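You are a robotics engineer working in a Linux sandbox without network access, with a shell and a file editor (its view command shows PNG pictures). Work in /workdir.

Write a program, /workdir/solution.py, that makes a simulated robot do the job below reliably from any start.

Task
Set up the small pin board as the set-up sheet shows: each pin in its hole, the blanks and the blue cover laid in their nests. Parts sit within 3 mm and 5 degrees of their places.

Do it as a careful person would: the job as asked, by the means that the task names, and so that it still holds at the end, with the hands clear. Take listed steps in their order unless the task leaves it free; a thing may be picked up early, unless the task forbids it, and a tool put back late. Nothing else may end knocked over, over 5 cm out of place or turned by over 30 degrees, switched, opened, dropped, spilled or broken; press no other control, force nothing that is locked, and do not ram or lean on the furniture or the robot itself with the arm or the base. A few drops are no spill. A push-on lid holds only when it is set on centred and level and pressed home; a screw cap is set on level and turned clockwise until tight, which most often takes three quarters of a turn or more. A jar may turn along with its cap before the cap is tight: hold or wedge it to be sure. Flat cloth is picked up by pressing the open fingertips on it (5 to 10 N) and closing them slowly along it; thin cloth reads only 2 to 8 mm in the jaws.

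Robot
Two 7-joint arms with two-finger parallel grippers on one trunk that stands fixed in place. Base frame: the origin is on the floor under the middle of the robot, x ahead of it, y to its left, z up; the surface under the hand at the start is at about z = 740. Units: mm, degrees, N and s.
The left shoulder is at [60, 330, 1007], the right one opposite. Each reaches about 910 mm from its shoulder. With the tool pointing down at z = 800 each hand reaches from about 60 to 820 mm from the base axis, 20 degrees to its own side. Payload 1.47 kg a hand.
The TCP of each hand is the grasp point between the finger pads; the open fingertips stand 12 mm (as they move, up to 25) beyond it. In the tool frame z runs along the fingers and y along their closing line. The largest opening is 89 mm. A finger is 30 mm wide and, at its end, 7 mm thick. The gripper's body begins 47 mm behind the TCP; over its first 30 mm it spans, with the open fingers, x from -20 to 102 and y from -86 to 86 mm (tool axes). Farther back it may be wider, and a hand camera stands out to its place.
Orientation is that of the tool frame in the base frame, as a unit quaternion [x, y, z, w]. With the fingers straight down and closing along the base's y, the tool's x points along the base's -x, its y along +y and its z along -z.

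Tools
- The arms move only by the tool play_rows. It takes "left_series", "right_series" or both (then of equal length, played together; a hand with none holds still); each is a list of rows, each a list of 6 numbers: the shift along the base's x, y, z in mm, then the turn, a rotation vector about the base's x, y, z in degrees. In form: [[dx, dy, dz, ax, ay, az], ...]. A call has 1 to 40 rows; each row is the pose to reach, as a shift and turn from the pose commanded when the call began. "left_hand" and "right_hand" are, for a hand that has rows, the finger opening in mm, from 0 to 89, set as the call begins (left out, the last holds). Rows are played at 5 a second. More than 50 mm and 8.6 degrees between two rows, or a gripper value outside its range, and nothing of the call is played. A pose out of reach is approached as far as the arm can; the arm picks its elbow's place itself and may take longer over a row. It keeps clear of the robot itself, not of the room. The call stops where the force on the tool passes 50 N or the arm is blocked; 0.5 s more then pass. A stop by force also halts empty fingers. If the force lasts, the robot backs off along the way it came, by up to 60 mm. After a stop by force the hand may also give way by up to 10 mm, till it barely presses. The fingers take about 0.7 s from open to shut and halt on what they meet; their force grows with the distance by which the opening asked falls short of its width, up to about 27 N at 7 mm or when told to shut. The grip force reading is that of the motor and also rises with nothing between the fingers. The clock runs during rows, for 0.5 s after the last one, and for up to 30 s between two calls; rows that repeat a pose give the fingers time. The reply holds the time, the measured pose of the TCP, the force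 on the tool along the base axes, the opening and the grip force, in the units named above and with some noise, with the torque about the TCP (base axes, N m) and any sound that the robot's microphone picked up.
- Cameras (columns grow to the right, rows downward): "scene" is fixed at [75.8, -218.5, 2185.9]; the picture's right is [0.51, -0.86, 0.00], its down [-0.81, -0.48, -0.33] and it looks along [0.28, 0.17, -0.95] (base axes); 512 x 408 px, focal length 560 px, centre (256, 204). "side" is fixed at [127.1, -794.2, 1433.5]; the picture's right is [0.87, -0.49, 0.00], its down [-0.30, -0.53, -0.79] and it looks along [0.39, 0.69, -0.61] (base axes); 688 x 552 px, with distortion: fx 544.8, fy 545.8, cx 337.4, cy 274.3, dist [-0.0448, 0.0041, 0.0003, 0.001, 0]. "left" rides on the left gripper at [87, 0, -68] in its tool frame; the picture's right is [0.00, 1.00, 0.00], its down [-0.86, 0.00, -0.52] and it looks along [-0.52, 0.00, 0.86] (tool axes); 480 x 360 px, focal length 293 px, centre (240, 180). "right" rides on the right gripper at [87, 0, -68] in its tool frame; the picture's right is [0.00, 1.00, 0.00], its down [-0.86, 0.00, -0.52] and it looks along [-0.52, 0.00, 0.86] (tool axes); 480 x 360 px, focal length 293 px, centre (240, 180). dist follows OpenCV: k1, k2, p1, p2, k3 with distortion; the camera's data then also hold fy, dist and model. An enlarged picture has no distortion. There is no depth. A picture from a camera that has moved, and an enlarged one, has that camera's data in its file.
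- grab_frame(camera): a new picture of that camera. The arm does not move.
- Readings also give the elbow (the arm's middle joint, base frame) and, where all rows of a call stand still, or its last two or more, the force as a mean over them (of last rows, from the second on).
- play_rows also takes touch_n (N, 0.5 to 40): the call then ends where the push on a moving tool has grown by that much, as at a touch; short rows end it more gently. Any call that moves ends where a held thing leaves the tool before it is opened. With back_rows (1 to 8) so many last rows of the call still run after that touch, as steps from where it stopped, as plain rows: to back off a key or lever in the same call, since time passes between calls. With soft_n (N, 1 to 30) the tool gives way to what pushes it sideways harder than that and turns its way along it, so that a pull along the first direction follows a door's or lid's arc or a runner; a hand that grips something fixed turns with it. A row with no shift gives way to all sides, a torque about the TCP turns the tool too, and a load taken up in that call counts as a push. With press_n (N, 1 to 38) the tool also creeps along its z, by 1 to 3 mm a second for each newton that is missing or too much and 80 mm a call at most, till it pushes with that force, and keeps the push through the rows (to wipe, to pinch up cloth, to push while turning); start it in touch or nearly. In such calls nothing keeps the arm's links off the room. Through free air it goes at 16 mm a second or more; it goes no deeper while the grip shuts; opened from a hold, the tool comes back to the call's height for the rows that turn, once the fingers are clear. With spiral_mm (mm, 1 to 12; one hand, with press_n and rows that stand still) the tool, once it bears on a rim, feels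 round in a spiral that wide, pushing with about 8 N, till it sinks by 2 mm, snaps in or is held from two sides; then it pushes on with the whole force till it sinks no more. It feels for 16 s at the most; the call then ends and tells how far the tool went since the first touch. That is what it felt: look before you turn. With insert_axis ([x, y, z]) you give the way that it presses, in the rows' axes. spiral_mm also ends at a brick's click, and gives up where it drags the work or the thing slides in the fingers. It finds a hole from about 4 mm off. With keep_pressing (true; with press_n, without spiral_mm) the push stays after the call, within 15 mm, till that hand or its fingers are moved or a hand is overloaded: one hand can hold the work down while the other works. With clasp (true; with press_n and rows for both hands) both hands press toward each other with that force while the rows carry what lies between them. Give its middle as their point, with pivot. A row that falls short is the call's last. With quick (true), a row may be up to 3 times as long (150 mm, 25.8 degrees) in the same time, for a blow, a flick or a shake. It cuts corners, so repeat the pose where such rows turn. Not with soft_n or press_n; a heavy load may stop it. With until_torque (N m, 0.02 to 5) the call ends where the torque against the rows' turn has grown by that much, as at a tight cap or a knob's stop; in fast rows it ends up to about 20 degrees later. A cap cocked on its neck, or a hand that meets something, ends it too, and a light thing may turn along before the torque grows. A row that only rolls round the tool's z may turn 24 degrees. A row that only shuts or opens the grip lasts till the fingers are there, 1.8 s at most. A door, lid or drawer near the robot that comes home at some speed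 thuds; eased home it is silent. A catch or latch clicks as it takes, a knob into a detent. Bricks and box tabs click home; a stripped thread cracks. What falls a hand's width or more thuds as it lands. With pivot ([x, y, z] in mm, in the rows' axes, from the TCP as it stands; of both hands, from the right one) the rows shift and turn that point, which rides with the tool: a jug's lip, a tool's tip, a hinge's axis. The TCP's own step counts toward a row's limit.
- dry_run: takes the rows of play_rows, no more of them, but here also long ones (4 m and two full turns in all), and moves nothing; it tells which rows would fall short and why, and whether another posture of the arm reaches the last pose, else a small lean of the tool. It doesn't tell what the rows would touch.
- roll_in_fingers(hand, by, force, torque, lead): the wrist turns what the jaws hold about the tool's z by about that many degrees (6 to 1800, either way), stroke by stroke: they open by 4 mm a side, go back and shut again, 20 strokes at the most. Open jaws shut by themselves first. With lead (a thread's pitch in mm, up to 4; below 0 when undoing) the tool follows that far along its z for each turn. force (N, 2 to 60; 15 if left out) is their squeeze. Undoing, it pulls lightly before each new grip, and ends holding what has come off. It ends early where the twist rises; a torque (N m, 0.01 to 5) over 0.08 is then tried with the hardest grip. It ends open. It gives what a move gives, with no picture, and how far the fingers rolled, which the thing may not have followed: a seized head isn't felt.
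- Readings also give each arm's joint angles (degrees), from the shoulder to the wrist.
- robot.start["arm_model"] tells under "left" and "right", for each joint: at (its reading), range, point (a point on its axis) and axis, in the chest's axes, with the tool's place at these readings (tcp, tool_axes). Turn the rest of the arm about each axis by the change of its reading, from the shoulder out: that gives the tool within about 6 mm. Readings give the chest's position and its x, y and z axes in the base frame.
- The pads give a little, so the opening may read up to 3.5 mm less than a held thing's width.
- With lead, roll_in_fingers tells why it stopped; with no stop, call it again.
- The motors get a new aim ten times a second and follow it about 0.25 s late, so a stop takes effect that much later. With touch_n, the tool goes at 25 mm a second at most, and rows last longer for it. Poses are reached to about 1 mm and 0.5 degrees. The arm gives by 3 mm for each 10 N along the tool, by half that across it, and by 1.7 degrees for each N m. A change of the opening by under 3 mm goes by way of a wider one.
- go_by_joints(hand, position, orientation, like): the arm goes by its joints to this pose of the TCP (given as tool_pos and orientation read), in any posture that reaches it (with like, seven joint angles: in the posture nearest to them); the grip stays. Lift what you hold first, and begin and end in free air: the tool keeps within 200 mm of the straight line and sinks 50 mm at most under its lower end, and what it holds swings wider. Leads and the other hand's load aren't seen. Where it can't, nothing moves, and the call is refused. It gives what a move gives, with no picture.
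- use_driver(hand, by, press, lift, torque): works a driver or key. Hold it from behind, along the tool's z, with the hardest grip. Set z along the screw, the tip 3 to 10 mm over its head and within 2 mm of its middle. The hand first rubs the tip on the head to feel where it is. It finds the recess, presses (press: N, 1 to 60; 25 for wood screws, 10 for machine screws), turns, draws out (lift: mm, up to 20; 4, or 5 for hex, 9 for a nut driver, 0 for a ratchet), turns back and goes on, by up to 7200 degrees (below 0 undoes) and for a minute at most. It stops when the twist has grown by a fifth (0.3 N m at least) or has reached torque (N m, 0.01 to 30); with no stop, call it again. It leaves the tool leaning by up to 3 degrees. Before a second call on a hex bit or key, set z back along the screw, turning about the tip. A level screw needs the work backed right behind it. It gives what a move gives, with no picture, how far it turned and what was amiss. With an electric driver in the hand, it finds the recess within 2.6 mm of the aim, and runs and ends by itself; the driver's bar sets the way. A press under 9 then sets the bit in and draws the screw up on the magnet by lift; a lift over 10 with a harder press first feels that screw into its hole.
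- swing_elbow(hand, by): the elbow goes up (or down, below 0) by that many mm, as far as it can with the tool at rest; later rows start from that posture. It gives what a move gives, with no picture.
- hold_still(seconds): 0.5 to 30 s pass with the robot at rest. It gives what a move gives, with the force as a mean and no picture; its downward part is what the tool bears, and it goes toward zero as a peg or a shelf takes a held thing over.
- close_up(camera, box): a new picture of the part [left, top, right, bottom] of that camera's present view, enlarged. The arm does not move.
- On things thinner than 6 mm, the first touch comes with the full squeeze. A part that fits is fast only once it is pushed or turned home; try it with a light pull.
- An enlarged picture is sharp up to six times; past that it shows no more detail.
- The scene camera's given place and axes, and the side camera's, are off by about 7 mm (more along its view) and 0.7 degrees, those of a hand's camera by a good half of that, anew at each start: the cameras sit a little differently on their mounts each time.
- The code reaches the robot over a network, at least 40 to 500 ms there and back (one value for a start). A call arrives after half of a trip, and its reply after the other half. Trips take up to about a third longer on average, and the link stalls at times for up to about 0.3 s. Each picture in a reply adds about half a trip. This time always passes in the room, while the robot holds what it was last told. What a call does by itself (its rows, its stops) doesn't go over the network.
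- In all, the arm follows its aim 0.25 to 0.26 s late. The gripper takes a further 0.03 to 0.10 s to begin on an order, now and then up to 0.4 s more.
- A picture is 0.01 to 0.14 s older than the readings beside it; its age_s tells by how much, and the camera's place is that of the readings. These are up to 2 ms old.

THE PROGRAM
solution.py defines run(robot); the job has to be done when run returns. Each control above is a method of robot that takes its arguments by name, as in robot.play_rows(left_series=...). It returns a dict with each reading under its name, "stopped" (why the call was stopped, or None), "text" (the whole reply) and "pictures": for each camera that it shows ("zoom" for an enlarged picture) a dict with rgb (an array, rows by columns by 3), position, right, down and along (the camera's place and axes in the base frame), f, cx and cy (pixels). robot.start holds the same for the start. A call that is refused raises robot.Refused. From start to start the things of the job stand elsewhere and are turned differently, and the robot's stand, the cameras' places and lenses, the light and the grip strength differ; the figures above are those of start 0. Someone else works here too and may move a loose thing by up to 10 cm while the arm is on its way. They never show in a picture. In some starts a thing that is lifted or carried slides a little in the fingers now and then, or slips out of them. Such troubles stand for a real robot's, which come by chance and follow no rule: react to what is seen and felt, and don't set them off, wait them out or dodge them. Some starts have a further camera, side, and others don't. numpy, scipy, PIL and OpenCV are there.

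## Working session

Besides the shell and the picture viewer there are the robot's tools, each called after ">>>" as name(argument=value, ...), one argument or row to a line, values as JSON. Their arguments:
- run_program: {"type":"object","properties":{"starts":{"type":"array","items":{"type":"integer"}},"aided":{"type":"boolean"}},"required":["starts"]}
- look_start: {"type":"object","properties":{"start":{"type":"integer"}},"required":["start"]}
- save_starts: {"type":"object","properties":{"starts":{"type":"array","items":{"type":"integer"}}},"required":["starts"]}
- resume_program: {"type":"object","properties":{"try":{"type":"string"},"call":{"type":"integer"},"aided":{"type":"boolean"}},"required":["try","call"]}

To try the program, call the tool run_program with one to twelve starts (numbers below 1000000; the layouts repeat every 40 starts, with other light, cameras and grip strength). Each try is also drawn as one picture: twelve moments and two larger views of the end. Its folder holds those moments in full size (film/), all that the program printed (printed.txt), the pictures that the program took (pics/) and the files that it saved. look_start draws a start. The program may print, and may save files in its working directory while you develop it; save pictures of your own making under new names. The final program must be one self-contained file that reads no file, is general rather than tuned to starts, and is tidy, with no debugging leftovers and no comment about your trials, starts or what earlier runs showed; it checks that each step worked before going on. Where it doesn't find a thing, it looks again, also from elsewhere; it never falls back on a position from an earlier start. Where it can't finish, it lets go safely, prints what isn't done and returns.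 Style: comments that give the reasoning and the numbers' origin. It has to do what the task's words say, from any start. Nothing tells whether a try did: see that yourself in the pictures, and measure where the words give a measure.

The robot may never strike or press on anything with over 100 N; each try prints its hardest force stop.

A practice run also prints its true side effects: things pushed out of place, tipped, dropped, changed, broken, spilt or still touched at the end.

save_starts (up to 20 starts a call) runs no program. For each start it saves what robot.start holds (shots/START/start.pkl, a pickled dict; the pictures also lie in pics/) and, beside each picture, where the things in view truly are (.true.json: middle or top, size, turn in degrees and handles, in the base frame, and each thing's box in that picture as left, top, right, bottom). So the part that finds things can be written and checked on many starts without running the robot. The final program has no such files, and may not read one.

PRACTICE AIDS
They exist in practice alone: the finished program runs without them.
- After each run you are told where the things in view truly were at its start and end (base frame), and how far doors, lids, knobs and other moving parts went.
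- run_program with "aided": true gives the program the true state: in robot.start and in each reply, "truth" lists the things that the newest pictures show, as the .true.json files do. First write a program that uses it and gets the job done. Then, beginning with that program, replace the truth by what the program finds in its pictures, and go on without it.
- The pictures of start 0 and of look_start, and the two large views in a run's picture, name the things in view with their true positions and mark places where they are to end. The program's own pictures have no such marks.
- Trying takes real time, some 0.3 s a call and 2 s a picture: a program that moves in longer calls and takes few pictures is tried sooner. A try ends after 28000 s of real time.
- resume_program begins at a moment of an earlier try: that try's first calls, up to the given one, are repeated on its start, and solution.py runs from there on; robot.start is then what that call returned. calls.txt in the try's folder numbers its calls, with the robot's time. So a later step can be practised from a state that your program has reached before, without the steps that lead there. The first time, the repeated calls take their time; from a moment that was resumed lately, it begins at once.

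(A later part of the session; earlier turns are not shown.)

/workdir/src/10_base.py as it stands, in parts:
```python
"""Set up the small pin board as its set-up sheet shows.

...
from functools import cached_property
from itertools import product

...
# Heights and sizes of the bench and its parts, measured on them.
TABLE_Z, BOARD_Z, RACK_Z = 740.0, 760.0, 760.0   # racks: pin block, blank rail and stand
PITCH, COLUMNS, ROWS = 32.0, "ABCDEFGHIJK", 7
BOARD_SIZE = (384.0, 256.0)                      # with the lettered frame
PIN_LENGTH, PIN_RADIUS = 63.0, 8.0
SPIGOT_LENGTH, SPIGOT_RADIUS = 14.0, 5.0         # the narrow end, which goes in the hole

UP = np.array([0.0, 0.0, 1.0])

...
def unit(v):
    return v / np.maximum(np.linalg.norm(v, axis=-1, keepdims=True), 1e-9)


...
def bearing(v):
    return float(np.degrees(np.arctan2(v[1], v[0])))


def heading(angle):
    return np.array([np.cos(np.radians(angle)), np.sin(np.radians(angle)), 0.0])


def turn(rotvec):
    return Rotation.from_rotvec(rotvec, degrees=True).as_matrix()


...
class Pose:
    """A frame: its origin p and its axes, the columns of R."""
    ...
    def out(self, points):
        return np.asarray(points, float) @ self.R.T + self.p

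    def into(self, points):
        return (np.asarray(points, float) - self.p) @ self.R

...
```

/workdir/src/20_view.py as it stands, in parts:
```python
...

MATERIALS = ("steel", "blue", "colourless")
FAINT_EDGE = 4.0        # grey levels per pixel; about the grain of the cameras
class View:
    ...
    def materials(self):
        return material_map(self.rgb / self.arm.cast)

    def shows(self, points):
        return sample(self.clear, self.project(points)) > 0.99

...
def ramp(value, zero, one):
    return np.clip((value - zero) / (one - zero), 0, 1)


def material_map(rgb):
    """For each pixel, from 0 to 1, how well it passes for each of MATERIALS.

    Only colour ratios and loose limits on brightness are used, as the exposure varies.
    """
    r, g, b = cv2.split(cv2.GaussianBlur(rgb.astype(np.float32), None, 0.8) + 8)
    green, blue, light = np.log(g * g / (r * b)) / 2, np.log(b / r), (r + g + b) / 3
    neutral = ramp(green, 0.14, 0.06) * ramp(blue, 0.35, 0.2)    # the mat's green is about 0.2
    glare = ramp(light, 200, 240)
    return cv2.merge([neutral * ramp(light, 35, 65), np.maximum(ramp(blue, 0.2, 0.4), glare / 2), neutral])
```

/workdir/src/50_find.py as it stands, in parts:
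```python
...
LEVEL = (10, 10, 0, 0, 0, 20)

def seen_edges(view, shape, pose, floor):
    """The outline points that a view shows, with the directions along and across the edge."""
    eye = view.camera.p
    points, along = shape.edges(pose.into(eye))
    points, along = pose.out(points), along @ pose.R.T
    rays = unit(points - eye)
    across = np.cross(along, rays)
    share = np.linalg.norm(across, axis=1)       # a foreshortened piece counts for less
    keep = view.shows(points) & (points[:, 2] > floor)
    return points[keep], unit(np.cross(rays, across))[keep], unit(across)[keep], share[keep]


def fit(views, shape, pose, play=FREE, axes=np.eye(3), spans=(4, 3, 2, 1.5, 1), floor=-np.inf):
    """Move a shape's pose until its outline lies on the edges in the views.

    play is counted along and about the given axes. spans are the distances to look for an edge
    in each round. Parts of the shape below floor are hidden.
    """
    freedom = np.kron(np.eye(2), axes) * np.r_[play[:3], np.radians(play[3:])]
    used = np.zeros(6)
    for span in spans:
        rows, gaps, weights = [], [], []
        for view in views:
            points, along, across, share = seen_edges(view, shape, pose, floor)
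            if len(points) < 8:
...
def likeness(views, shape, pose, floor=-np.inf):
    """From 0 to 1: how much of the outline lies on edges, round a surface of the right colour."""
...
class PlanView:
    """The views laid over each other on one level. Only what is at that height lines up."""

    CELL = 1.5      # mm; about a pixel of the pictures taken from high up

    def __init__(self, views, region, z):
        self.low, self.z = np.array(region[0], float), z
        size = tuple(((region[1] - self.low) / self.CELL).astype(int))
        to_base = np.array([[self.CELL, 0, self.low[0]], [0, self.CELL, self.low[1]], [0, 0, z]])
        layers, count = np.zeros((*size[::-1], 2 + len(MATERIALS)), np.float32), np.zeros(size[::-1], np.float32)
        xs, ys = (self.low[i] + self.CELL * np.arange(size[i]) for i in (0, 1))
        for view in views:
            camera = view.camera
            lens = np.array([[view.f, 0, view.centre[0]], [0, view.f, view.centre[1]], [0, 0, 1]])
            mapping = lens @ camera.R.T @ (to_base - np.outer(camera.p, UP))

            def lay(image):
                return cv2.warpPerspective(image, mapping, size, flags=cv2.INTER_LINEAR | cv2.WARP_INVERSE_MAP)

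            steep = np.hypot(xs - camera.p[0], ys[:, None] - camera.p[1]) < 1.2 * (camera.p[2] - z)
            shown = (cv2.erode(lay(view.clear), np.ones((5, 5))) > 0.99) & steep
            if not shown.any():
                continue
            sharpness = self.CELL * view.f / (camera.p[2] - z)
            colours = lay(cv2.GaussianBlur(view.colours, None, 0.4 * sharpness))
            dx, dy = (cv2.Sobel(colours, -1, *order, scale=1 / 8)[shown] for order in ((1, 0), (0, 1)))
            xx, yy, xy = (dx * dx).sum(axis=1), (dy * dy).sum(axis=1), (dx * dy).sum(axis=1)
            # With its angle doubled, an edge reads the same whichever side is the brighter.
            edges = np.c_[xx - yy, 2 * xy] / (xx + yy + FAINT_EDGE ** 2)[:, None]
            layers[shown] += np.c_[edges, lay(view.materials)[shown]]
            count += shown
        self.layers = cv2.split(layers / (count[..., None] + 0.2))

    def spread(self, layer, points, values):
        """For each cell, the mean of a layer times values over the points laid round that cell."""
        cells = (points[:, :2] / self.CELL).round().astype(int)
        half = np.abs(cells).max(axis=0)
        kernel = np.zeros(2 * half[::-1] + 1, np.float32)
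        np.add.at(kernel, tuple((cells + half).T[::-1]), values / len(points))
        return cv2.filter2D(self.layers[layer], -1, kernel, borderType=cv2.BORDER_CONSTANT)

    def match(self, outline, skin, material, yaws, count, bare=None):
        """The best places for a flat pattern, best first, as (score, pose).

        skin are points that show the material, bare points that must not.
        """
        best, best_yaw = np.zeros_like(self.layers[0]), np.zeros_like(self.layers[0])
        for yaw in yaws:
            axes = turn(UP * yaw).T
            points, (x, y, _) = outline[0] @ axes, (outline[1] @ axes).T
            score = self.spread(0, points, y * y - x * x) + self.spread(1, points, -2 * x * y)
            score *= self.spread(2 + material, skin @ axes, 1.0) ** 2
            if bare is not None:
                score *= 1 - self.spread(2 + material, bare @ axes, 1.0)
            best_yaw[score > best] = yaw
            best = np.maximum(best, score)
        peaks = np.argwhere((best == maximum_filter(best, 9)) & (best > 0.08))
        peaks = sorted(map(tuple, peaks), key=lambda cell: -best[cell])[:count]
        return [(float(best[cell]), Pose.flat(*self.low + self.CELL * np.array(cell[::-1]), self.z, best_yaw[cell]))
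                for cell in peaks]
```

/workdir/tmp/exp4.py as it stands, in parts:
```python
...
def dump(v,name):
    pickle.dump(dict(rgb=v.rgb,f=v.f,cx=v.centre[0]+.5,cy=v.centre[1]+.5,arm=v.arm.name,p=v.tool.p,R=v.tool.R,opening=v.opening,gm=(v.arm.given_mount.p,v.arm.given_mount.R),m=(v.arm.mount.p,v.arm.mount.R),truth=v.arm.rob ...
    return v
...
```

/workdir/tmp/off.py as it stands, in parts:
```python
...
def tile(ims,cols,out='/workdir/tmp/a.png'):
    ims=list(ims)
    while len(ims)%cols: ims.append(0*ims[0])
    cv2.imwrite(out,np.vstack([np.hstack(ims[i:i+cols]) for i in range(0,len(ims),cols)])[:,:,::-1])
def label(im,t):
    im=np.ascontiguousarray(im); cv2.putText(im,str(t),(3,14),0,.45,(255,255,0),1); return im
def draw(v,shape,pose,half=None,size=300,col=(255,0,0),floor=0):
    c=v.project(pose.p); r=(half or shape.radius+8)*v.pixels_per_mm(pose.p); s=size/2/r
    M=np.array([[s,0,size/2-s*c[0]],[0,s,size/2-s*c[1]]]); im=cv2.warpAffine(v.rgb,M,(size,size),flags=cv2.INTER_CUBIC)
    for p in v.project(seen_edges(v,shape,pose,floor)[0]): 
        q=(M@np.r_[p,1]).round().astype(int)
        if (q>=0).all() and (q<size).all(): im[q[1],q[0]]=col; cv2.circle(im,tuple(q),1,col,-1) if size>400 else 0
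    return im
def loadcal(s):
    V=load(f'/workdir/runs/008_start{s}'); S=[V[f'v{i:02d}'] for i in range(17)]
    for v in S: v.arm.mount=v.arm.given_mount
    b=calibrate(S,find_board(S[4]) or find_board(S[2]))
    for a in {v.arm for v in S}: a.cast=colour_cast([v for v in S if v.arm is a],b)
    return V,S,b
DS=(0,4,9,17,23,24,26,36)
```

View /workdir/tmp/a.png

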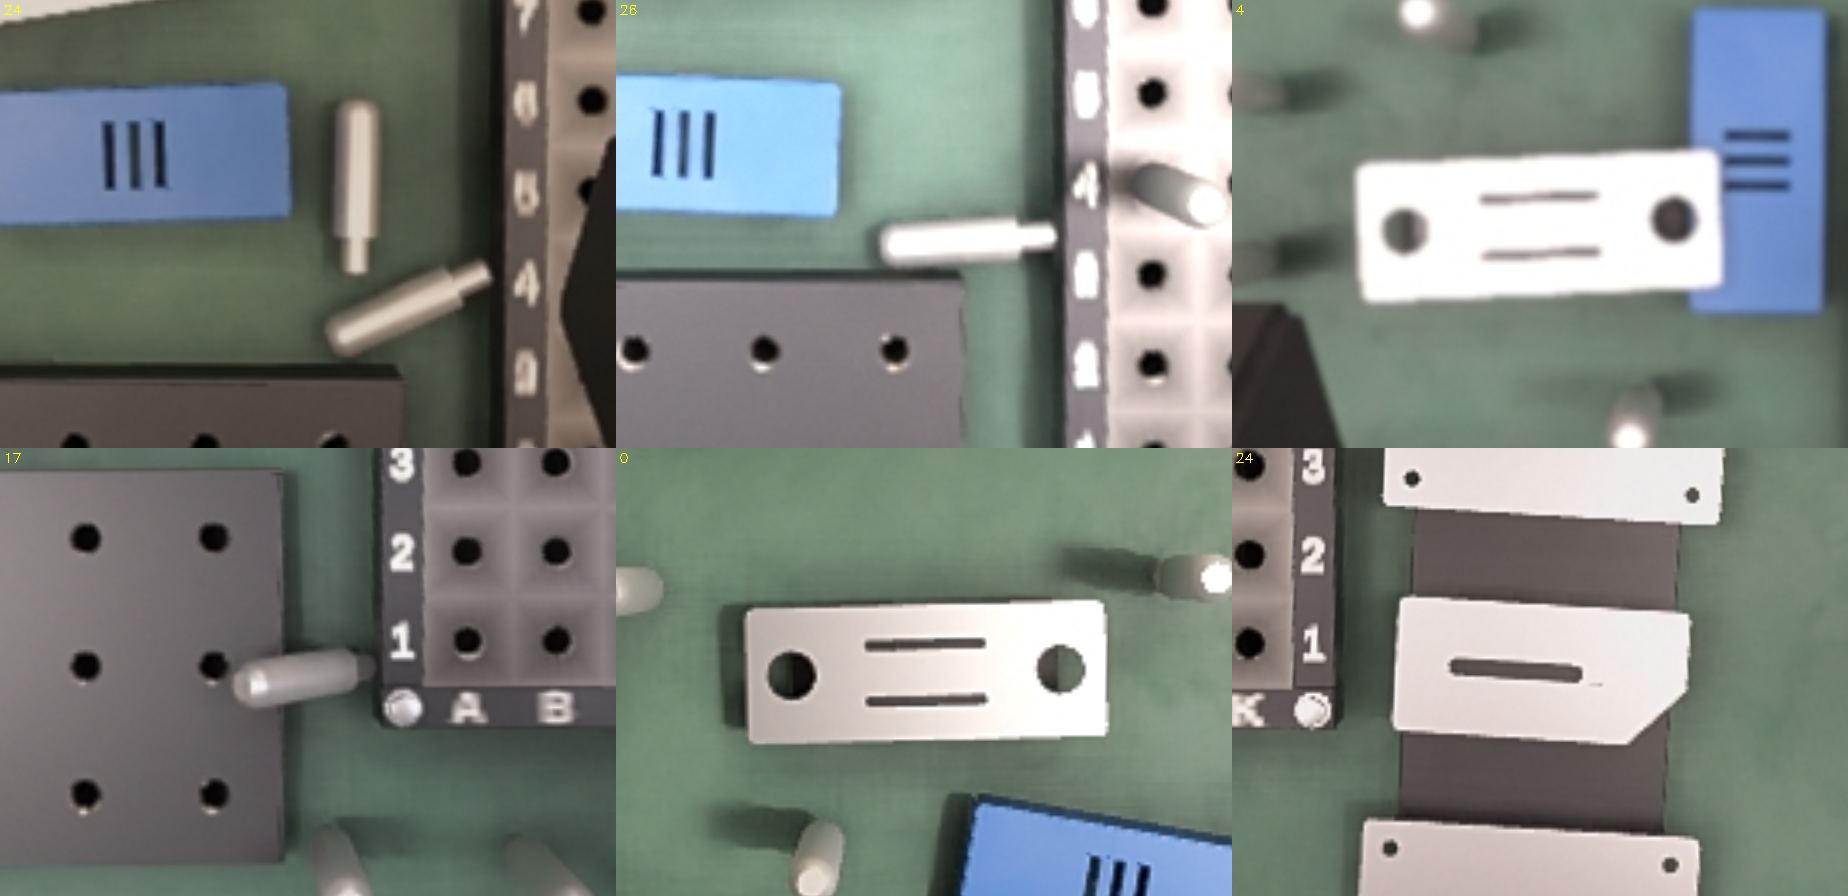

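```bash
cd /workdir && cat > src/40_shapes.py <<'E'
# ---------------------------------------------------------------------------
# Shapes of the things, from measuring them
# ---------------------------------------------------------------------------

def trace(line, step):
    """Evenly spread points on a chain of straight pieces, and its direction at each."""
    line = np.asarray(line, float)
    run = np.r_[0, np.cumsum(np.linalg.norm(np.diff(line, axis=0), axis=1))]
    at = np.linspace(0, run[-1], max(int(run[-1] / step), 8) + 1)
    ends = np.column_stack([np.interp(at, run, column) for column in line.T])
    return (ends[1:] + ends[:-1]) / 2, unit(np.diff(ends, axis=0))


def joined(traces):
    return tuple(np.concatenate(each) for each in zip(*traces))


def rounded(length, width, radius, x=0.0, y=0.0):
    """A closed rectangle with round corners; slots and circles are its limiting cases."""
    ring = [[x, y, 0] + np.sign(heading(quarter + 45)) * [length / 2 - radius, width / 2 - radius, 0]
            + radius * heading(quarter + angle)
            for quarter in range(0, 360, 90) for angle in range(0, 91, 10)]
    return np.array(ring + ring[:1])


def circle(diameter, x=0.0, y=0.0):
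    return rounded(diameter, diameter, diameter / 2, x, y)


def lattice(length, width, step):
    xs, ys = (np.linspace(-side / 2, side / 2, int(side / step) + 2) for side in (length, width))
    return np.array(list(product(xs, ys, [0.0])))


def outside(excess):
    """Distance to a box or cylinder, below 0 inside, from how far points exceed each half size."""
    return np.linalg.norm(np.maximum(excess, 0), axis=-1) + np.minimum(excess.max(axis=-1), 0)


class Plate:
    """A flat thing. Its frame is in the middle of its top face, with x along its length."""

    def __init__(self, name, size, material="colourless", cutouts=(), rim=None):
        self.name, self.material = name, MATERIALS.index(material)
        self.length, self.width, self.height = size
        self.symmetry = 180 if rim is None else 360
        rim = rounded(self.length, self.width, 3) if rim is None else rim
        self.outline = joined(trace(line, 2.5) for line in (rim, *cutouts))
        self.skin = lattice(self.length - 12, self.width - 12, 12)
        self.hull = np.concatenate([trace(rim, 6)[0] - UP * z for z in (0, self.height)])

    def edges(self, eye):
        return self.outline

    def distance(self, points):
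        half = np.array([self.length, self.width, self.height]) / 2
        return outside(np.abs(points + UP * half[2]) - half)


class Pin:
    """A nest pin. Its frame is in its middle, with z from the spigot to the domed head."""

    name, material, width = "pin", MATERIALS.index("steel"), 2 * PIN_RADIUS
    top, shoulder, tip = PIN_LENGTH / 2, SPIGOT_LENGTH - PIN_LENGTH / 2, -PIN_LENGTH / 2
    # Profiles as (radius, z) from the bottom up.
    spigot = [(0, tip), (4.3, tip), (SPIGOT_RADIUS, tip + 0.7), (SPIGOT_RADIUS, shoulder)]
    body = [(0, shoulder), (PIN_RADIUS, shoulder), (PIN_RADIUS, top - 5), (7.0, top - 2.4), (4.7, top), (0, top)]
    face = trace(circle(9.4) + UP * top, 1.8)
    skin = np.outer(np.linspace(shoulder + 4, top - 4, 9), UP)
    hull = np.array([radius * heading(angle) + UP * z for radius, z in spigot + body + [(PIN_RADIUS, 0), (PIN_RADIUS, 14)]
                     for angle in range(0, 360, 30)])

    def edges(self, eye):
        """The outline as seen from eye: where the turned surface faces away from it."""
        def outline(profile):
            """The faces of the profile turn away at some angle round the axis; arcs link these."""
            line = []
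            for (r0, z0), (r1, z1) in zip(profile, profile[1:]):
                cosine = (r0 + (r1 - r0) / max(z1 - z0, 1e-6) * (eye[2] - z0)) / (np.hypot(*eye[:2]) + 1e-6)
                angle = np.arccos(np.clip(cosine, -1, 1))
                line += [(r0, a, z0) for a in np.linspace(line[-1][1] if line else angle, angle, 7) if r0]
                line += [(r1, angle, z1)] if r1 else []
            r, a, z = np.transpose(line)
            toward = np.arctan2(eye[1], eye[0])
            return joined(trace(np.c_[r * np.cos(toward + side * a), r * np.sin(toward + side * a), z], 1.8)
                          for side in (1, -1))

        lines = [outline(self.spigot), outline(self.body)]
        if eye[2] > self.top + 0.4 * np.hypot(*eye[:2]):
            lines.append(self.face)
        points, directions = joined(lines)
        # Pieces in the plane through eye and axis only link arcs; the body may hide the spigot.
        across = unit(np.cross(UP, eye))
        shown = (np.abs(points @ across) > 1.0) | (np.abs(directions @ across) > 0.9)
        if eye[2] > self.shoulder + 1:
            rays = eye - points
            passing = points + rays * (self.shoulder - points[:, 2:]) / np.maximum(rays[:, 2:], 1.0)
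            shown &= (points[:, 2] > self.shoulder - 0.01) | (np.hypot(*passing.T[:2]) > PIN_RADIUS)
        return points[shown], directions[shown]

    def distance(self, points):
        r, z = np.hypot(points[..., 0], points[..., 1]), points[..., 2]
        return np.minimum(*(outside(np.stack([r - radius, z - self.top, bottom - z], axis=-1))
                            for radius, bottom in ((PIN_RADIUS, self.shoulder), (SPIGOT_RADIUS, self.tip))))


PIN = Pin()
STRIP = Plate("strip blank", (120, 48, 2), "steel", [circle(5.8, x, y) for x in (-50, 50) for y in (-14, 14)])
NOTCHED = Plate("notched blank", (104, 48, 2), "steel", [rounded(48, 6, 3, -9)],
                rim=np.r_[rounded(104, 48, 3)[:30], [[32, -24, 0], [52, -4, 0], [52, 21, 0]]])
PIERCED = Plate("pierced blank", (128, 48, 2), "steel",
                [circle(17.6, x) for x in (-48, 48)] + [rounded(44, 4, 2, 0, y) for y in (-10, 10)])
COVER = Plate("blue cover", (110, 48, 18), "blue", [rounded(4, 24, 0.5, x) for x in (-9, 0, 9)])

# What stays where it is, and must not be hit.
TABLE = Plate("table", (600, 600, 100))
BOARD = Plate("pin board", (384, 256, 20))
BLOCK = Plate("pin block", (186, 140, 20), cutouts=[circle(11, x, y) for x in (-69, -23, 23, 69) for y in (-46, 0, 46)])
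RIB = Plate("rib under a blank", (100, 22, 20))
SHEET = Plate("sheet", (430, 310, 500))      # taken as solid behind, where its stand is
SHEET_SLOPE = 62.0


@dataclass(eq=False)
class Thing:
    shape: object
    pose: Pose

    @property
    def hull(self):
        return self.pose.out(self.shape.hull)

    def distance(self, points):
        return self.shape.distance(self.pose.into(points))


def clearance(points, things):
    """The least distance from the points to the table and the things."""
    return min([points[:, 2].min() - TABLE_Z] + [thing.distance(points).min() for thing in things])


E
sed -i '/^TABLE = Plate/d' src/40_shapes.py
python3 - <<'E'
s=open('/workdir/src/50_find.py').read()
a=s.index("    def match(")
s=s[:a]+'''    def match(self, outline, skin, material, yaws, bare=None):
        """The places where a flat pattern fits, best first, as (score, pose).

        skin are points that show the material, bare points that must not.
        """
        best, best_yaw = np.zeros_like(self.layers[0]), np.zeros_like(self.layers[0])
        for yaw in yaws:
            axes = turn(UP * yaw).T
            points, (x, y, _) = outline[0] @ axes, (outline[1] @ axes).T
            score = self.spread(0, points, y * y - x * x) + self.spread(1, points, -2 * x * y)
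            score *= self.spread(2 + material, skin @ axes, 1.0) ** 2
            if bare is not None:
                score *= 1 - self.spread(2 + material, bare @ axes, 1.0)
            best_yaw[score > best] = yaw
            best = np.maximum(best, score)
        peaks = np.argwhere((best == maximum_filter(best, 9)) & (best > 0.1))
        for cell in sorted(map(tuple, peaks), key=lambda cell: -best[cell]):
            yield float(best[cell]), Pose.flat(*self.low + self.CELL * np.array(cell[::-1]), self.z, best_yaw[cell])


def rest(shape, pose):
    """The nearby pose in which the shape rests squarely on a level surface, or None.

    The heights of these surfaces are known better than a camera can tell them.
    """
    x, y, z = pose.p
    if shape is not PIN:
        surfaces, above, level = (TABLE_Z, BOARD_Z), shape.height, pose.tilt < 2.5
        axes = turn(UP * pose.yaw)
    elif pose.tilt < 45:
        surfaces, above, level = (TABLE_Z, SEAT_Z, BOARD_Z), -PIN.tip, pose.tilt < 8
        axes = np.eye(3)
    else:
        surfaces, above, level = (TABLE_Z, BOARD_Z), PIN_RADIUS, abs(pose.tilt - 90) < (5 if z < 752 else 2.5)
        axes = turn(UP * bearing(pose.axis)) @ turn([0, 90, 0])
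    height = min(surfaces, key=lambda surface: abs(surface + above - z)) + above
    return Pose(np.array([x, y, height]), axes) if level and abs(height - z) < 2.8 else None


def locate(views, shape, guess):
    """Fit a shape in views from several places; returns (likeness, thing)."""
    pose = fit(views, shape, guess)
    resting = rest(shape, pose)
    if resting:
        pose = fit(views, shape, resting, LEVEL, spans=(2, 1))
    return likeness(views, shape, pose), Thing(shape, pose)


def patterns(shape):
    """The ways a shape can lie, likeliest first, as (height, outline, skin, yaws, poses in the pattern)."""
    def posed(z=0.0, rotvec=(0, 0, 0)):
        return Pose(UP * z, turn(rotvec))

    if shape is PIN:
        # Standing, a pin shows a ring where its dome begins; lying, its profile.
        head = trace(circle(PIN.width), 1.5), lattice(8, 8, 3), [0], [posed(5 - PIN.top)]
        profile = np.array([(z, r, 0) for r, z in PIN.spigot + PIN.body[1:]])
        side = joined(trace(profile * [1, s, 1], 1.5) for s in (1, -1)), lattice(40, 8, 3), range(0, 360, 10)
        return [(TABLE_Z + PIN_LENGTH - 5, *head), (SEAT_Z + PIN_LENGTH - 5, *head),
                (TABLE_Z + PIN_RADIUS, *side, [posed(0, (0, tilt, 0)) for tilt in (90, -90)]),
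                (BOARD_Z + PIN_RADIUS, *side, [posed(0, (0, tilt, 0)) for tilt in (90, -90, 55, -55)]),
                (BOARD_Z + PIN_LENGTH - 5, *head),
                (BOARD_Z - 2, *side, [posed(0, (0, tilt, 0)) for tilt in (65, -65, 115, -115)])]
    flat = shape.outline, shape.skin, range(0, shape.symmetry, 4)
    tilted = [posed(0, sign * np.array(rotvec)) for rotvec in ((20, 0, 0), (0, 12, 0)) for sign in (1, -1)]
    surfaces = (TABLE_Z, BOARD_Z) if shape.height > 10 else (BOARD_Z, TABLE_Z)
    return ([(z + shape.height, *flat, [posed()]) for z in surfaces]
            + [(z + shape.height + 12, *flat, tilted) for z in surfaces])


def search(views, shape, count, known):
    """Find up to count things of a shape, in places that the known things do not fill."""
    def free(points, things):
        return all(thing.distance(points).min() > 0 for thing in things)

    core = shape.skin if shape is PIN else shape.skin * 0.5
    sightings, chosen = [], []
    for z, outline, skin, yaws, poses in patterns(shape):
        places = PlanView(views, z).match(outline, skin, shape.material, yaws)
        for score, place in islice((each for each in places if free(each[1].p, known)), count + 8):
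            alike, thing = max((locate(views, shape, place @ pose) for pose in poses), key=lambda seen: seen[0])
            sightings.append((alike, score, thing))
    return sightings


def find_sheets(views, board):
    """The set-up sheet and the step card, from the straight edges on which they stand behind the board."""
    half = SHEET.length / 2
    foot, strip = trace([(-half, 0, 0), (half, 0, 0)], 3), lattice(SHEET.length, 14, 6)
    face = Pose(np.zeros(3), turn([SHEET_SLOPE, 0, 0])) @ Pose.flat(0, SHEET.width / 2, 0)
    feet = []
    for score, pose in PlanView(views, TABLE_Z).match(foot, strip + [0, 10, 0], SHEET.material,
                                                      np.arange(-125, -54, 1.0), bare=strip - [0, 12, 0]):
        if score > 0.2 and pose.p[0] > board.p[0] and all(np.linalg.norm(pose.p - other.p) > 1.8 * half for other in feet):
            feet.append(pose)
    return [Thing(SHEET, pose @ face) for pose in feet]


'''
s=s.replace('''    def __init__(self, views, region, z):
        self.low, self.z = np.array(region[0], float), z
        size = tuple(((region[1] - self.low) / self.CELL).astype(int))
''','''    low, high = np.array([130.0, -760.0]), np.array([930.0, 700.0])     # the table, as far as the arms reach

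    def __init__(self, views, z):
        self.z, size = z, tuple(((self.high - self.low) / self.CELL).astype(int))
''').replace("taken from high up\n\n    low","taken from high up\n    low")
s=s.replace("def seen_edges(view, shape, pose, floor):","def seen_edges(view, shape, pose):").replace("keep = view.shows(points) & (points[:, 2] > floor)","""keep = view.shows(points)
    if shape is PIN and pose.tilt < 8 and abs(pose.p[2] + PIN.tip - SEAT_Z) < 3:
        keep &= points[:, 2] > pose.p[2] + PIN.shoulder - 1      # the spigot is in a hole""")
s=s.replace(", floor=-np.inf","").replace("pose, floor)","pose)").replace(" Parts of the shape below floor are hidden.","")
open('/workdir/src/50_find.py','w').write(s)
s=open('/workdir/src/10_base.py').read()
s=s.replace("from itertools import product","from itertools import islice, product")
s=s.replace("TABLE_Z, BOARD_Z, RACK_Z = 740.0, 760.0, 760.0   # racks: pin block, blank rail and stand","TABLE_Z, BOARD_Z = 740.0, 760.0                  # the pin block and the blanks' ribs are as high as the board")
s=s.replace("BOARD_SIZE = (384.0, 256.0)                      # with the lettered frame\n","")
s=s.replace("which goes in the hole\n","which goes in the hole\nSEAT_Z = BOARD_Z - SPIGOT_LENGTH                 # the tip of a pin that is home\n")
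open('/workdir/src/10_base.py','w').write(s)
E
sed -i 's/seen_edges(v,shape,pose,floor)/seen_edges(v,shape,pose)/; s/(half or shape.radius+8)/(half or np.abs(shape.hull).max()+8)/' tmp/off.py
cat > tmp/t3.py <<'E'
exec(open('/workdir/tmp/off.py').read())
cv2.setNumThreads(1)
def one(s):
    V,S,b=loadcal(s); T=S[-1].truth; t0=time.time(); o=[]
    known=[Thing(BOARD,b)]+find_sheets(S,b)
    o.append(f'{s} sheets {[(k.pose.p.round().tolist(),round(k.pose.yaw)) for k in known[1:]]} {time.time()-t0:.1f}')
    global patterns
    P=patterns
    for sh,n in ((BLOCK,1),(PIERCED,1),(NOTCHED,2),(STRIP,2),(COVER,1)):
        patterns=lambda s:P(s)[:1]; t0=time.time()
        r=sorted(search(S,sh,n,known),key=lambda r:-r[0])
        o.append(f' {sh.name} {time.time()-t0:.1f} '+' | '.join(f'{a:.2f} {sc:.2f} {t.pose.p.round()}' for a,sc,t in r[:n+2]))
        known+=[t for _,_,t in r[:n]]
    patterns=P
    return '\n'.join(o)
from multiprocessing import Pool
for o in Pool(2).map(one,DS[:6]): print(o)
E
time python3 tmp/t3.py
```

```text
0 sheets [([774.0, 201.0, 877.0], -83), ([786.0, -271.0, 877.0], -98)] 6.7
 pin block 5.0 0.68 0.48 [371. 270. 760.] | 0.41 0.20 [348. 246. 760.] | 0.39 0.21 [349. 293. 760.]
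 pierced blank 5.0 0.90 0.73 [572. 290. 762.] | 0.44 0.33 [ 388. -432.  760.] | 0.43 0.37 [ 541. -383.  762.]
 notched blank 6.6 0.96 0.77 [ 618. -362.  762.] | 0.95 0.81 [ 466. -411.  762.] | 0.67 0.48 [ 612. -346.  762.] | 0.65 0.48 [ 460. -394.  762.]
 strip blank 4.8 0.96 0.71 [ 390. -435.  762.] | 0.94 0.78 [ 542. -387.  762.] | 0.43 0.33 [577.  79. 762.] | 0.39 0.33 [ 577. -179.  762.]
 blue cover 3.8 0.77 0.63 [491. 222. 758.] | 0.26 0.11 [484. 179. 758.]
4 sheets [([839.0, 94.0, 877.0], -80), ([819.0, -384.0, 877.0], -90)] 7.0
 pin block 4.6 0.76 0.58 [421. 170. 760.] | 0.44 0.23 [398. 146. 760.] | 0.41 0.22 [398. 194. 760.]
 pierced blank 5.1 0.93 0.78 [593. 161. 762.] | 0.44 0.39 [ 523. -444.  762.] | 0.44 0.38 [ 371. -395.  762.]
 notched blank 7.3 0.96 0.83 [ 446. -423.  762.] | 0.95 0.68 [ 598. -473.  762.] | 0.65 0.50 [ 372. -391.  762.] | 0.65 0.40 [ 603. -456.  762.]
 strip blank 4.8 0.97 0.79 [ 370. -399.  762.] | 0.97 0.79 [ 522. -448.  762.] | 0.42 0.35 [460.  16. 762.] | 0.41 0.33 [ 627. -267.  762.]
 blue cover 4.4 0.74 0.64 [616.  83. 758.] | 0.28 0.13 [594. 112. 758.] | 0.28 0.13 [594.  97. 758.]
9 sheets [([727.0, 189.0, 877.0], -83), ([683.0, -310.0, 877.0], -109)] 6.8
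 pin block 4.5 0.60 0.52 [333. 270. 760.] | 0.41 0.17 [309. 247. 760.] | 0.36 0.17 [ 756. -568.  760.]
 pierced blank 4.9 0.89 0.77 [514. 258. 762.] | 0.48 0.27 [ 247. -343.  762.] | 0.44 0.35 [ 406. -359.  764.]
 notched blank 7.0 0.95 0.80 [ 484. -373.  762.] | 0.94 0.72 [ 326. -350.  762.] | 0.68 0.45 [ 329. -334.  762.] | 0.64 0.50 [ 487. -355.  762.]
 strip blank 4.5 0.94 0.53 [ 247. -340.  762.] | 0.93 0.68 [ 405. -362.  762.] | 0.41 0.33 [ 527. -166.  761.] | 0.40 0.34 [ 527. -180.  761.]
 blue cover 3.8 0.77 0.66 [448. 270. 758.] | 0.23 0.11 [480. 300. 758.] | 0.23 0.12 [448. 314. 758.]
17 sheets [([834.0, 257.0, 877.0], -102), ([755.0, -226.0, 877.0], -91)] 7.1
 pin block 5.7 0.74 0.52 [420. 319. 760.] | 0.44 0.20 [397. 296. 760.] | 0.42 0.22 [397. 343. 760.]
 pierced blank 4.6 0.95 0.75 [630. 320. 762.] | 0.44 0.34 [ 379. -268.  762.] | 0.43 0.38 [ 523. -336.  762.]
 notched blank 6.9 0.97 0.77 [ 594. -374.  762.] | 0.92 0.82 [ 450. -305.  762.] | 0.65 0.45 [ 602. -358.  762.] | 0.63 0.44 [ 381. -263.  762.]
 strip blank 4.5 0.91 0.70 [ 378. -271.  762.] | 0.91 0.77 [ 522. -339.  762.] | 0.40 0.31 [626. 130. 762.] | 0.39 0.29 [627. 117. 762.]
 blue cover 3.7 0.87 0.79 [562. 331. 758.] | 0.31 0.12 [594. 361. 758.]
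23 sheets [([809.0, 277.0, 877.0], -94), ([795.0, -184.0, 877.0], -91)] 6.6
 pin block 4.4 0.73 0.58 [424. 316. 760.] | 0.45 0.25 [402. 293. 760.] | 0.42 0.25 [402. 340. 760.]
 pierced blank 4.9 0.95 0.75 [664. 299. 762.] | 0.37 0.33 [ 572. -164.  762.] | 0.37 0.32 [572. 165. 762.]
 notched blank 7.1 0.79 0.49 [ 614. -289.  762.] | 0.78 0.50 [ 475. -368.  762.] | 0.53 0.31 [ 466. -353.  762.] | 0.52 0.34 [ 401. -400.  762.]
 strip blank 4.4 0.83 0.55 [ 405. -407.  762.] | 0.77 0.52 [ 544. -328.  762.] | 0.45 0.34 [667. 280. 762.] | 0.42 0.33 [ 627. -129.  762.]
 blue cover 3.4 0.88 0.69 [591. 453. 758.]
24 sheets [([829.0, 43.0, 877.0], -84), ([818.0, -453.0, 877.0], -86)] 6.4
 pin block 4.8 0.70 0.52 [420. 120. 760.] | 0.43 0.22 [398. 144. 760.] | 0.41 0.21 [397.  96. 760.]
 pierced blank 4.9 0.93 0.78 [646. 141. 762.] | 0.52 0.36 [ 499. -473.  762.] | 0.52 0.34 [ 339. -464.  762.]
 notched blank 7.1 0.98 0.73 [ 420. -465.  762.] | 0.96 0.71 [ 579. -474.  762.] | 0.68 0.45 [ 500. -461.  762.] | 0.65 0.42 [ 340. -452.  762.]
 strip blank 4.3 0.97 0.62 [ 340. -460.  762.] | 0.97 0.69 [ 499. -469.  762.] | 0.42 0.33 [ 423. -329.  762.] | 0.41 0.38 [ 460. -366.  762.]
 blue cover 3.5 0.79 0.75 [570. 122. 758.] | 0.27 0.14 [570.  78. 758.]
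real	1m40.043s
user	3m6.178s
sys	0m0.756s
```

```bash
cd /workdir && python3 - <<'E'
s=open('/workdir/src/20_view.py').read()
s=s.replace("""        return material_map(self.rgb / self.arm.cast)""","""        # Glare is white whatever the tint, so all colours are cut off at the same level.
        return material_map(np.minimum(self.rgb / self.arm.cast, 255 / self.arm.cast.max()))""")
s=s.replace("ramp(green, 0.14, 0.06) * ramp(blue, 0.35, 0.2)    # the mat's green is about 0.2","ramp(green, 0.15, 0.08) * ramp(blue, 0.35, 0.2)    # the mat's green is 0.17")
s=s.replace("glare = ramp(light, 200, 240)","glare = ramp(light, 190, 225)")
open('/workdir/src/20_view.py','w').write(s)
s=open('/workdir/src/50_find.py').read()
s=s.replace('''            sightings.append((alike, score, thing))
    return sightings
''','''            sightings.append((alike * score ** 0.5, thing))
        sightings.sort(key=lambda sighting: -sighting[0])
        chosen = []
        for merit, thing in sightings:
            if merit > DOUBTFUL and len(chosen) < count and free(thing.pose.out(core), known + chosen):
                chosen.append(thing); thing.merit = merit
                if len(chosen) == count and merit > SURE:
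                    return chosen
    return chosen
''').replace("def search(views","DOUBTFUL, SURE = 0.2, 0.42\n\n\ndef search(views").replace("thing.distance(points).min() > 0 for","thing.distance(points).min() > 0.5 for")
open('/workdir/src/50_find.py','w').write(s)
E
cat > tmp/t3.py <<'E'
exec(open('/workdir/tmp/off.py').read())
cv2.setNumThreads(1)
def one(s):
    V,S,b=loadcal(s); T=S[-1].truth; t0=time.time(); o=[]
    known=[Thing(BOARD,b)]+find_sheets(S,b)
    for sh,n in ((BLOCK,1),(PIERCED,1),(STRIP,2),(NOTCHED,2),(COVER,1),(PIN,14)):
        t0=time.time()
        r=search(S,sh,n,known)
        known+=r
    o.append(f'{s} '+' '.join(f'{t.merit:.2f}' for t in known[3:10]))
    for t in r:
        d=np.array([np.linalg.norm(t.pose.p-x['centre']) for x in T[:11]])
        o.append(f'{t.merit:.2f}/{d.min():.1f}'+(f' {t.pose.p.round()} {t.pose.tilt:.0f}' if d.min()>3 or t.pose.tilt>3 else ''))
    pickle.dump([(t.shape.name,t.pose.p,t.pose.R) for t in known[:21]],open(f'/workdir/tmp/scene{s}.pkl','wb'))
    return ' | '.join(o)
from multiprocessing import Pool
for o in Pool(2).map(one,DS): print(o)
E
time python3 tmp/t3.py
```

```text
0 0.47 0.77 0.83 0.81 0.86 0.84 0.61 | 0.65/0.6 | 0.64/0.9 | 0.63/1.0 | 0.62/1.8 [394. 145. 768.] 84 | 0.62/0.7 | 0.61/0.7 | 0.58/0.6 | 0.55/0.7 [316. 397. 748.] 90 | 0.55/0.9 | 0.54/0.6 | 0.49/0.5 | 0.47/236.4 [ 718. -228.  766.] 84 | 0.45/14.9 [323. 396. 761.] 102 | 0.38/85.0 [588. 299. 767.] 95
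4 0.58 0.82 0.86 0.86 0.87 0.79 0.59 | 0.56/0.8 | 0.55/0.6 | 0.55/0.6 | 0.55/0.6 | 0.55/0.5 | 0.53/0.7 | 0.52/0.9 | 0.50/0.8 | 0.49/0.6 | 0.47/0.7 | 0.45/369.2 [ 745. -346.  767.] 93 | 0.40/59.7 [609. 167. 764.] 91 | 0.37/0.6 | 0.36/58.4 [576. 156. 764.] 93
9 0.43 0.79 0.77 0.68 0.85 0.80 0.62 | 0.67/1.0 [432. 183. 748.] 90 | 0.60/0.6 | 0.57/1.0 | 0.54/0.8 | 0.54/0.7 | 0.52/0.8 | 0.52/0.6 | 0.51/2.8 [221. 265. 748.] 90 | 0.49/0.7 | 0.47/0.6 | 0.45/0.6 | 0.43/575.0 [ 696. -596.  767.] 57 | 0.42/570.6 [ 689. -596.  748.] 90 | 0.39/376.2 [ 575. -427.  774.] 84
17 0.53 0.82 0.80 0.77 0.85 0.83 0.77 | 0.64/0.6 | 0.62/0.7 | 0.60/0.7 | 0.59/0.7 | 0.53/0.8 | 0.49/0.5 | 0.46/0.9 | 0.44/0.7 | 0.44/0.9 | 0.41/85.9 [613. 317. 765.] 90 | 0.40/102.1 [646. 325. 768.] 90 | 0.35/386.4 [ 686. -170.  766.] 86 | 0.35/1.0 | 0.34/81.6 [647. 350. 753.] 88
23 0.55 0.83 0.88 0.86 0.89 0.86 0.73 | 0.60/0.6 | 0.59/0.7 | 0.59/0.5 | 0.57/0.9 [528. 323. 748.] 90 | 0.57/0.6 | 0.53/0.8 | 0.53/0.6 | 0.51/0.6 | 0.50/0.6 | 0.48/0.8 | 0.43/0.6 | 0.42/267.8 [ 723. -152.  767.] 80 | 0.41/124.0 [681. 293. 768.] 90 | 0.41/133.3 [683. 302. 752.] 96
24 0.50 0.83 0.81 0.76 0.83 0.82 0.69 | 0.66/0.7 [557.  42. 748.] 90 | 0.60/0.5 | 0.60/0.3 [436.  22. 767.] 79 | 0.59/0.5 | 0.57/0.6 | 0.54/1.0 | 0.52/0.8 [515.  23. 748.] 90 | 0.51/0.6 | 0.50/0.9 | 0.48/0.5 | 0.41/417.9 [ 741. -417.  764.] 90 | 0.39/0.7 | 0.36/84.3 [635. 106. 764.] 88 | 0.36/133.0 [661. 157. 756.] 92
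26 0.54 0.82 0.76 0.75 0.73 0.59 0.51 | 0.65/0.8 | 0.61/0.6 | 0.60/0.6 | 0.58/0.7 | 0.58/0.6 | 0.57/0.9 | 0.55/0.6 | 0.49/0.5 [403.  24. 748.] 90 | 0.48/0.5 | 0.48/1.1 | 0.48/0.6 | 0.45/363.4 [ 638. -423.  760.] 78 | 0.40/82.9 [542.  99. 764.] 87 | 0.34/47.8 [307. -46. 765.] 88
36 0.59 0.84 0.73 0.73 0.80 0.74 0.65 | 0.64/0.7 | 0.63/0.5 | 0.62/0.5 | 0.62/1.0 | 0.61/0.7 | 0.59/0.8 [483. 245. 748.] 90 | 0.56/0.6 [417.  -0. 748.] 90 | 0.53/0.6 | 0.52/0.6 | 0.51/0.8 | 0.51/0.8 | 0.41/161.9 [ 694. -130.  763.] 87 | 0.40/268.3 [ 694. -238.  763.] 87 | 0.40/145.2 [712. 162. 763.] 90
real	4m48.140s
user	9m23.280s
sys	0m1.050s
```

```bash
cd /workdir && cat > tmp/t2.py <<'E'
exec(open('/workdir/tmp/off.py').read())
V,S,b=loadcal(17); c=np.array([418,217,763.])
a,t=locate(S,PIN,Pose(c,turn([-50,0,0]))); print(a,t.pose.p,t.pose.tilt)
for z,o,sk,yaws,poses in patterns(PIN):
    for i,(sc,p) in enumerate(PlanView(S,z).match(o,sk,0,yaws)):
        if np.linalg.norm((p.p-c)[:2])<25:
            print(z,i,round(sc,2),p.p,round(p.yaw),[(round(a,2),np.linalg.norm(t.pose.p-c).round(1)) for a,t in (locate(S,PIN,p@q) for q in poses)])
tile([label(draw(v,PIN,t.pose),f'{v.name} {likeness([v],PIN,t.pose):.2f}') for v in S if v.shows(c)],6)
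E
python3 tmp/t2.py | sed 's/np.float64//g'
```

```text
0.7309324580453667 [417.62 217.24 763.01] 49.891510258765386
798.0 186 0.19 [422.5 240.5 798. ] 0 [((0.24), (23.9))]
804.0 797 0.11 [437.5 215.  804. ] 0 [((0.08), (23.8))]
748.0 20 0.36 [413.5 225.5 748. ] -90 [((0.38), (17.6)), ((0.38), (17.1))]
748.0 641 0.11 [406.  195.5 748. ] -100 [((0.25), (28.9)), ((0.27), (28.8))]
768.0 22 0.39 [418. 227. 768.] 90 [((0.41), (10.4)), ((0.41), (10.9)), ((0.46), (11.7)), ((0.27), (11.1))]
818.0 506 0.13 [425.5 221.  818. ] 0 [((0.21), (29.6))]
818.0 681 0.11 [424.  234.5 818. ] 0 [((0.16), (34.2))]
758.0 61 0.45 [415.  228.5 758. ] -80 [((0.37), (11.7)), ((0.39), (13.5)), ((0.42), (13.9)), ((0.38), (11.7))]
758.0 115 0.34 [416.5 209.  758. ] 90 [((0.48), (9.7)), ((0.27), (9.7)), ((0.32), (9.1)), ((0.4), (9.8))]
```

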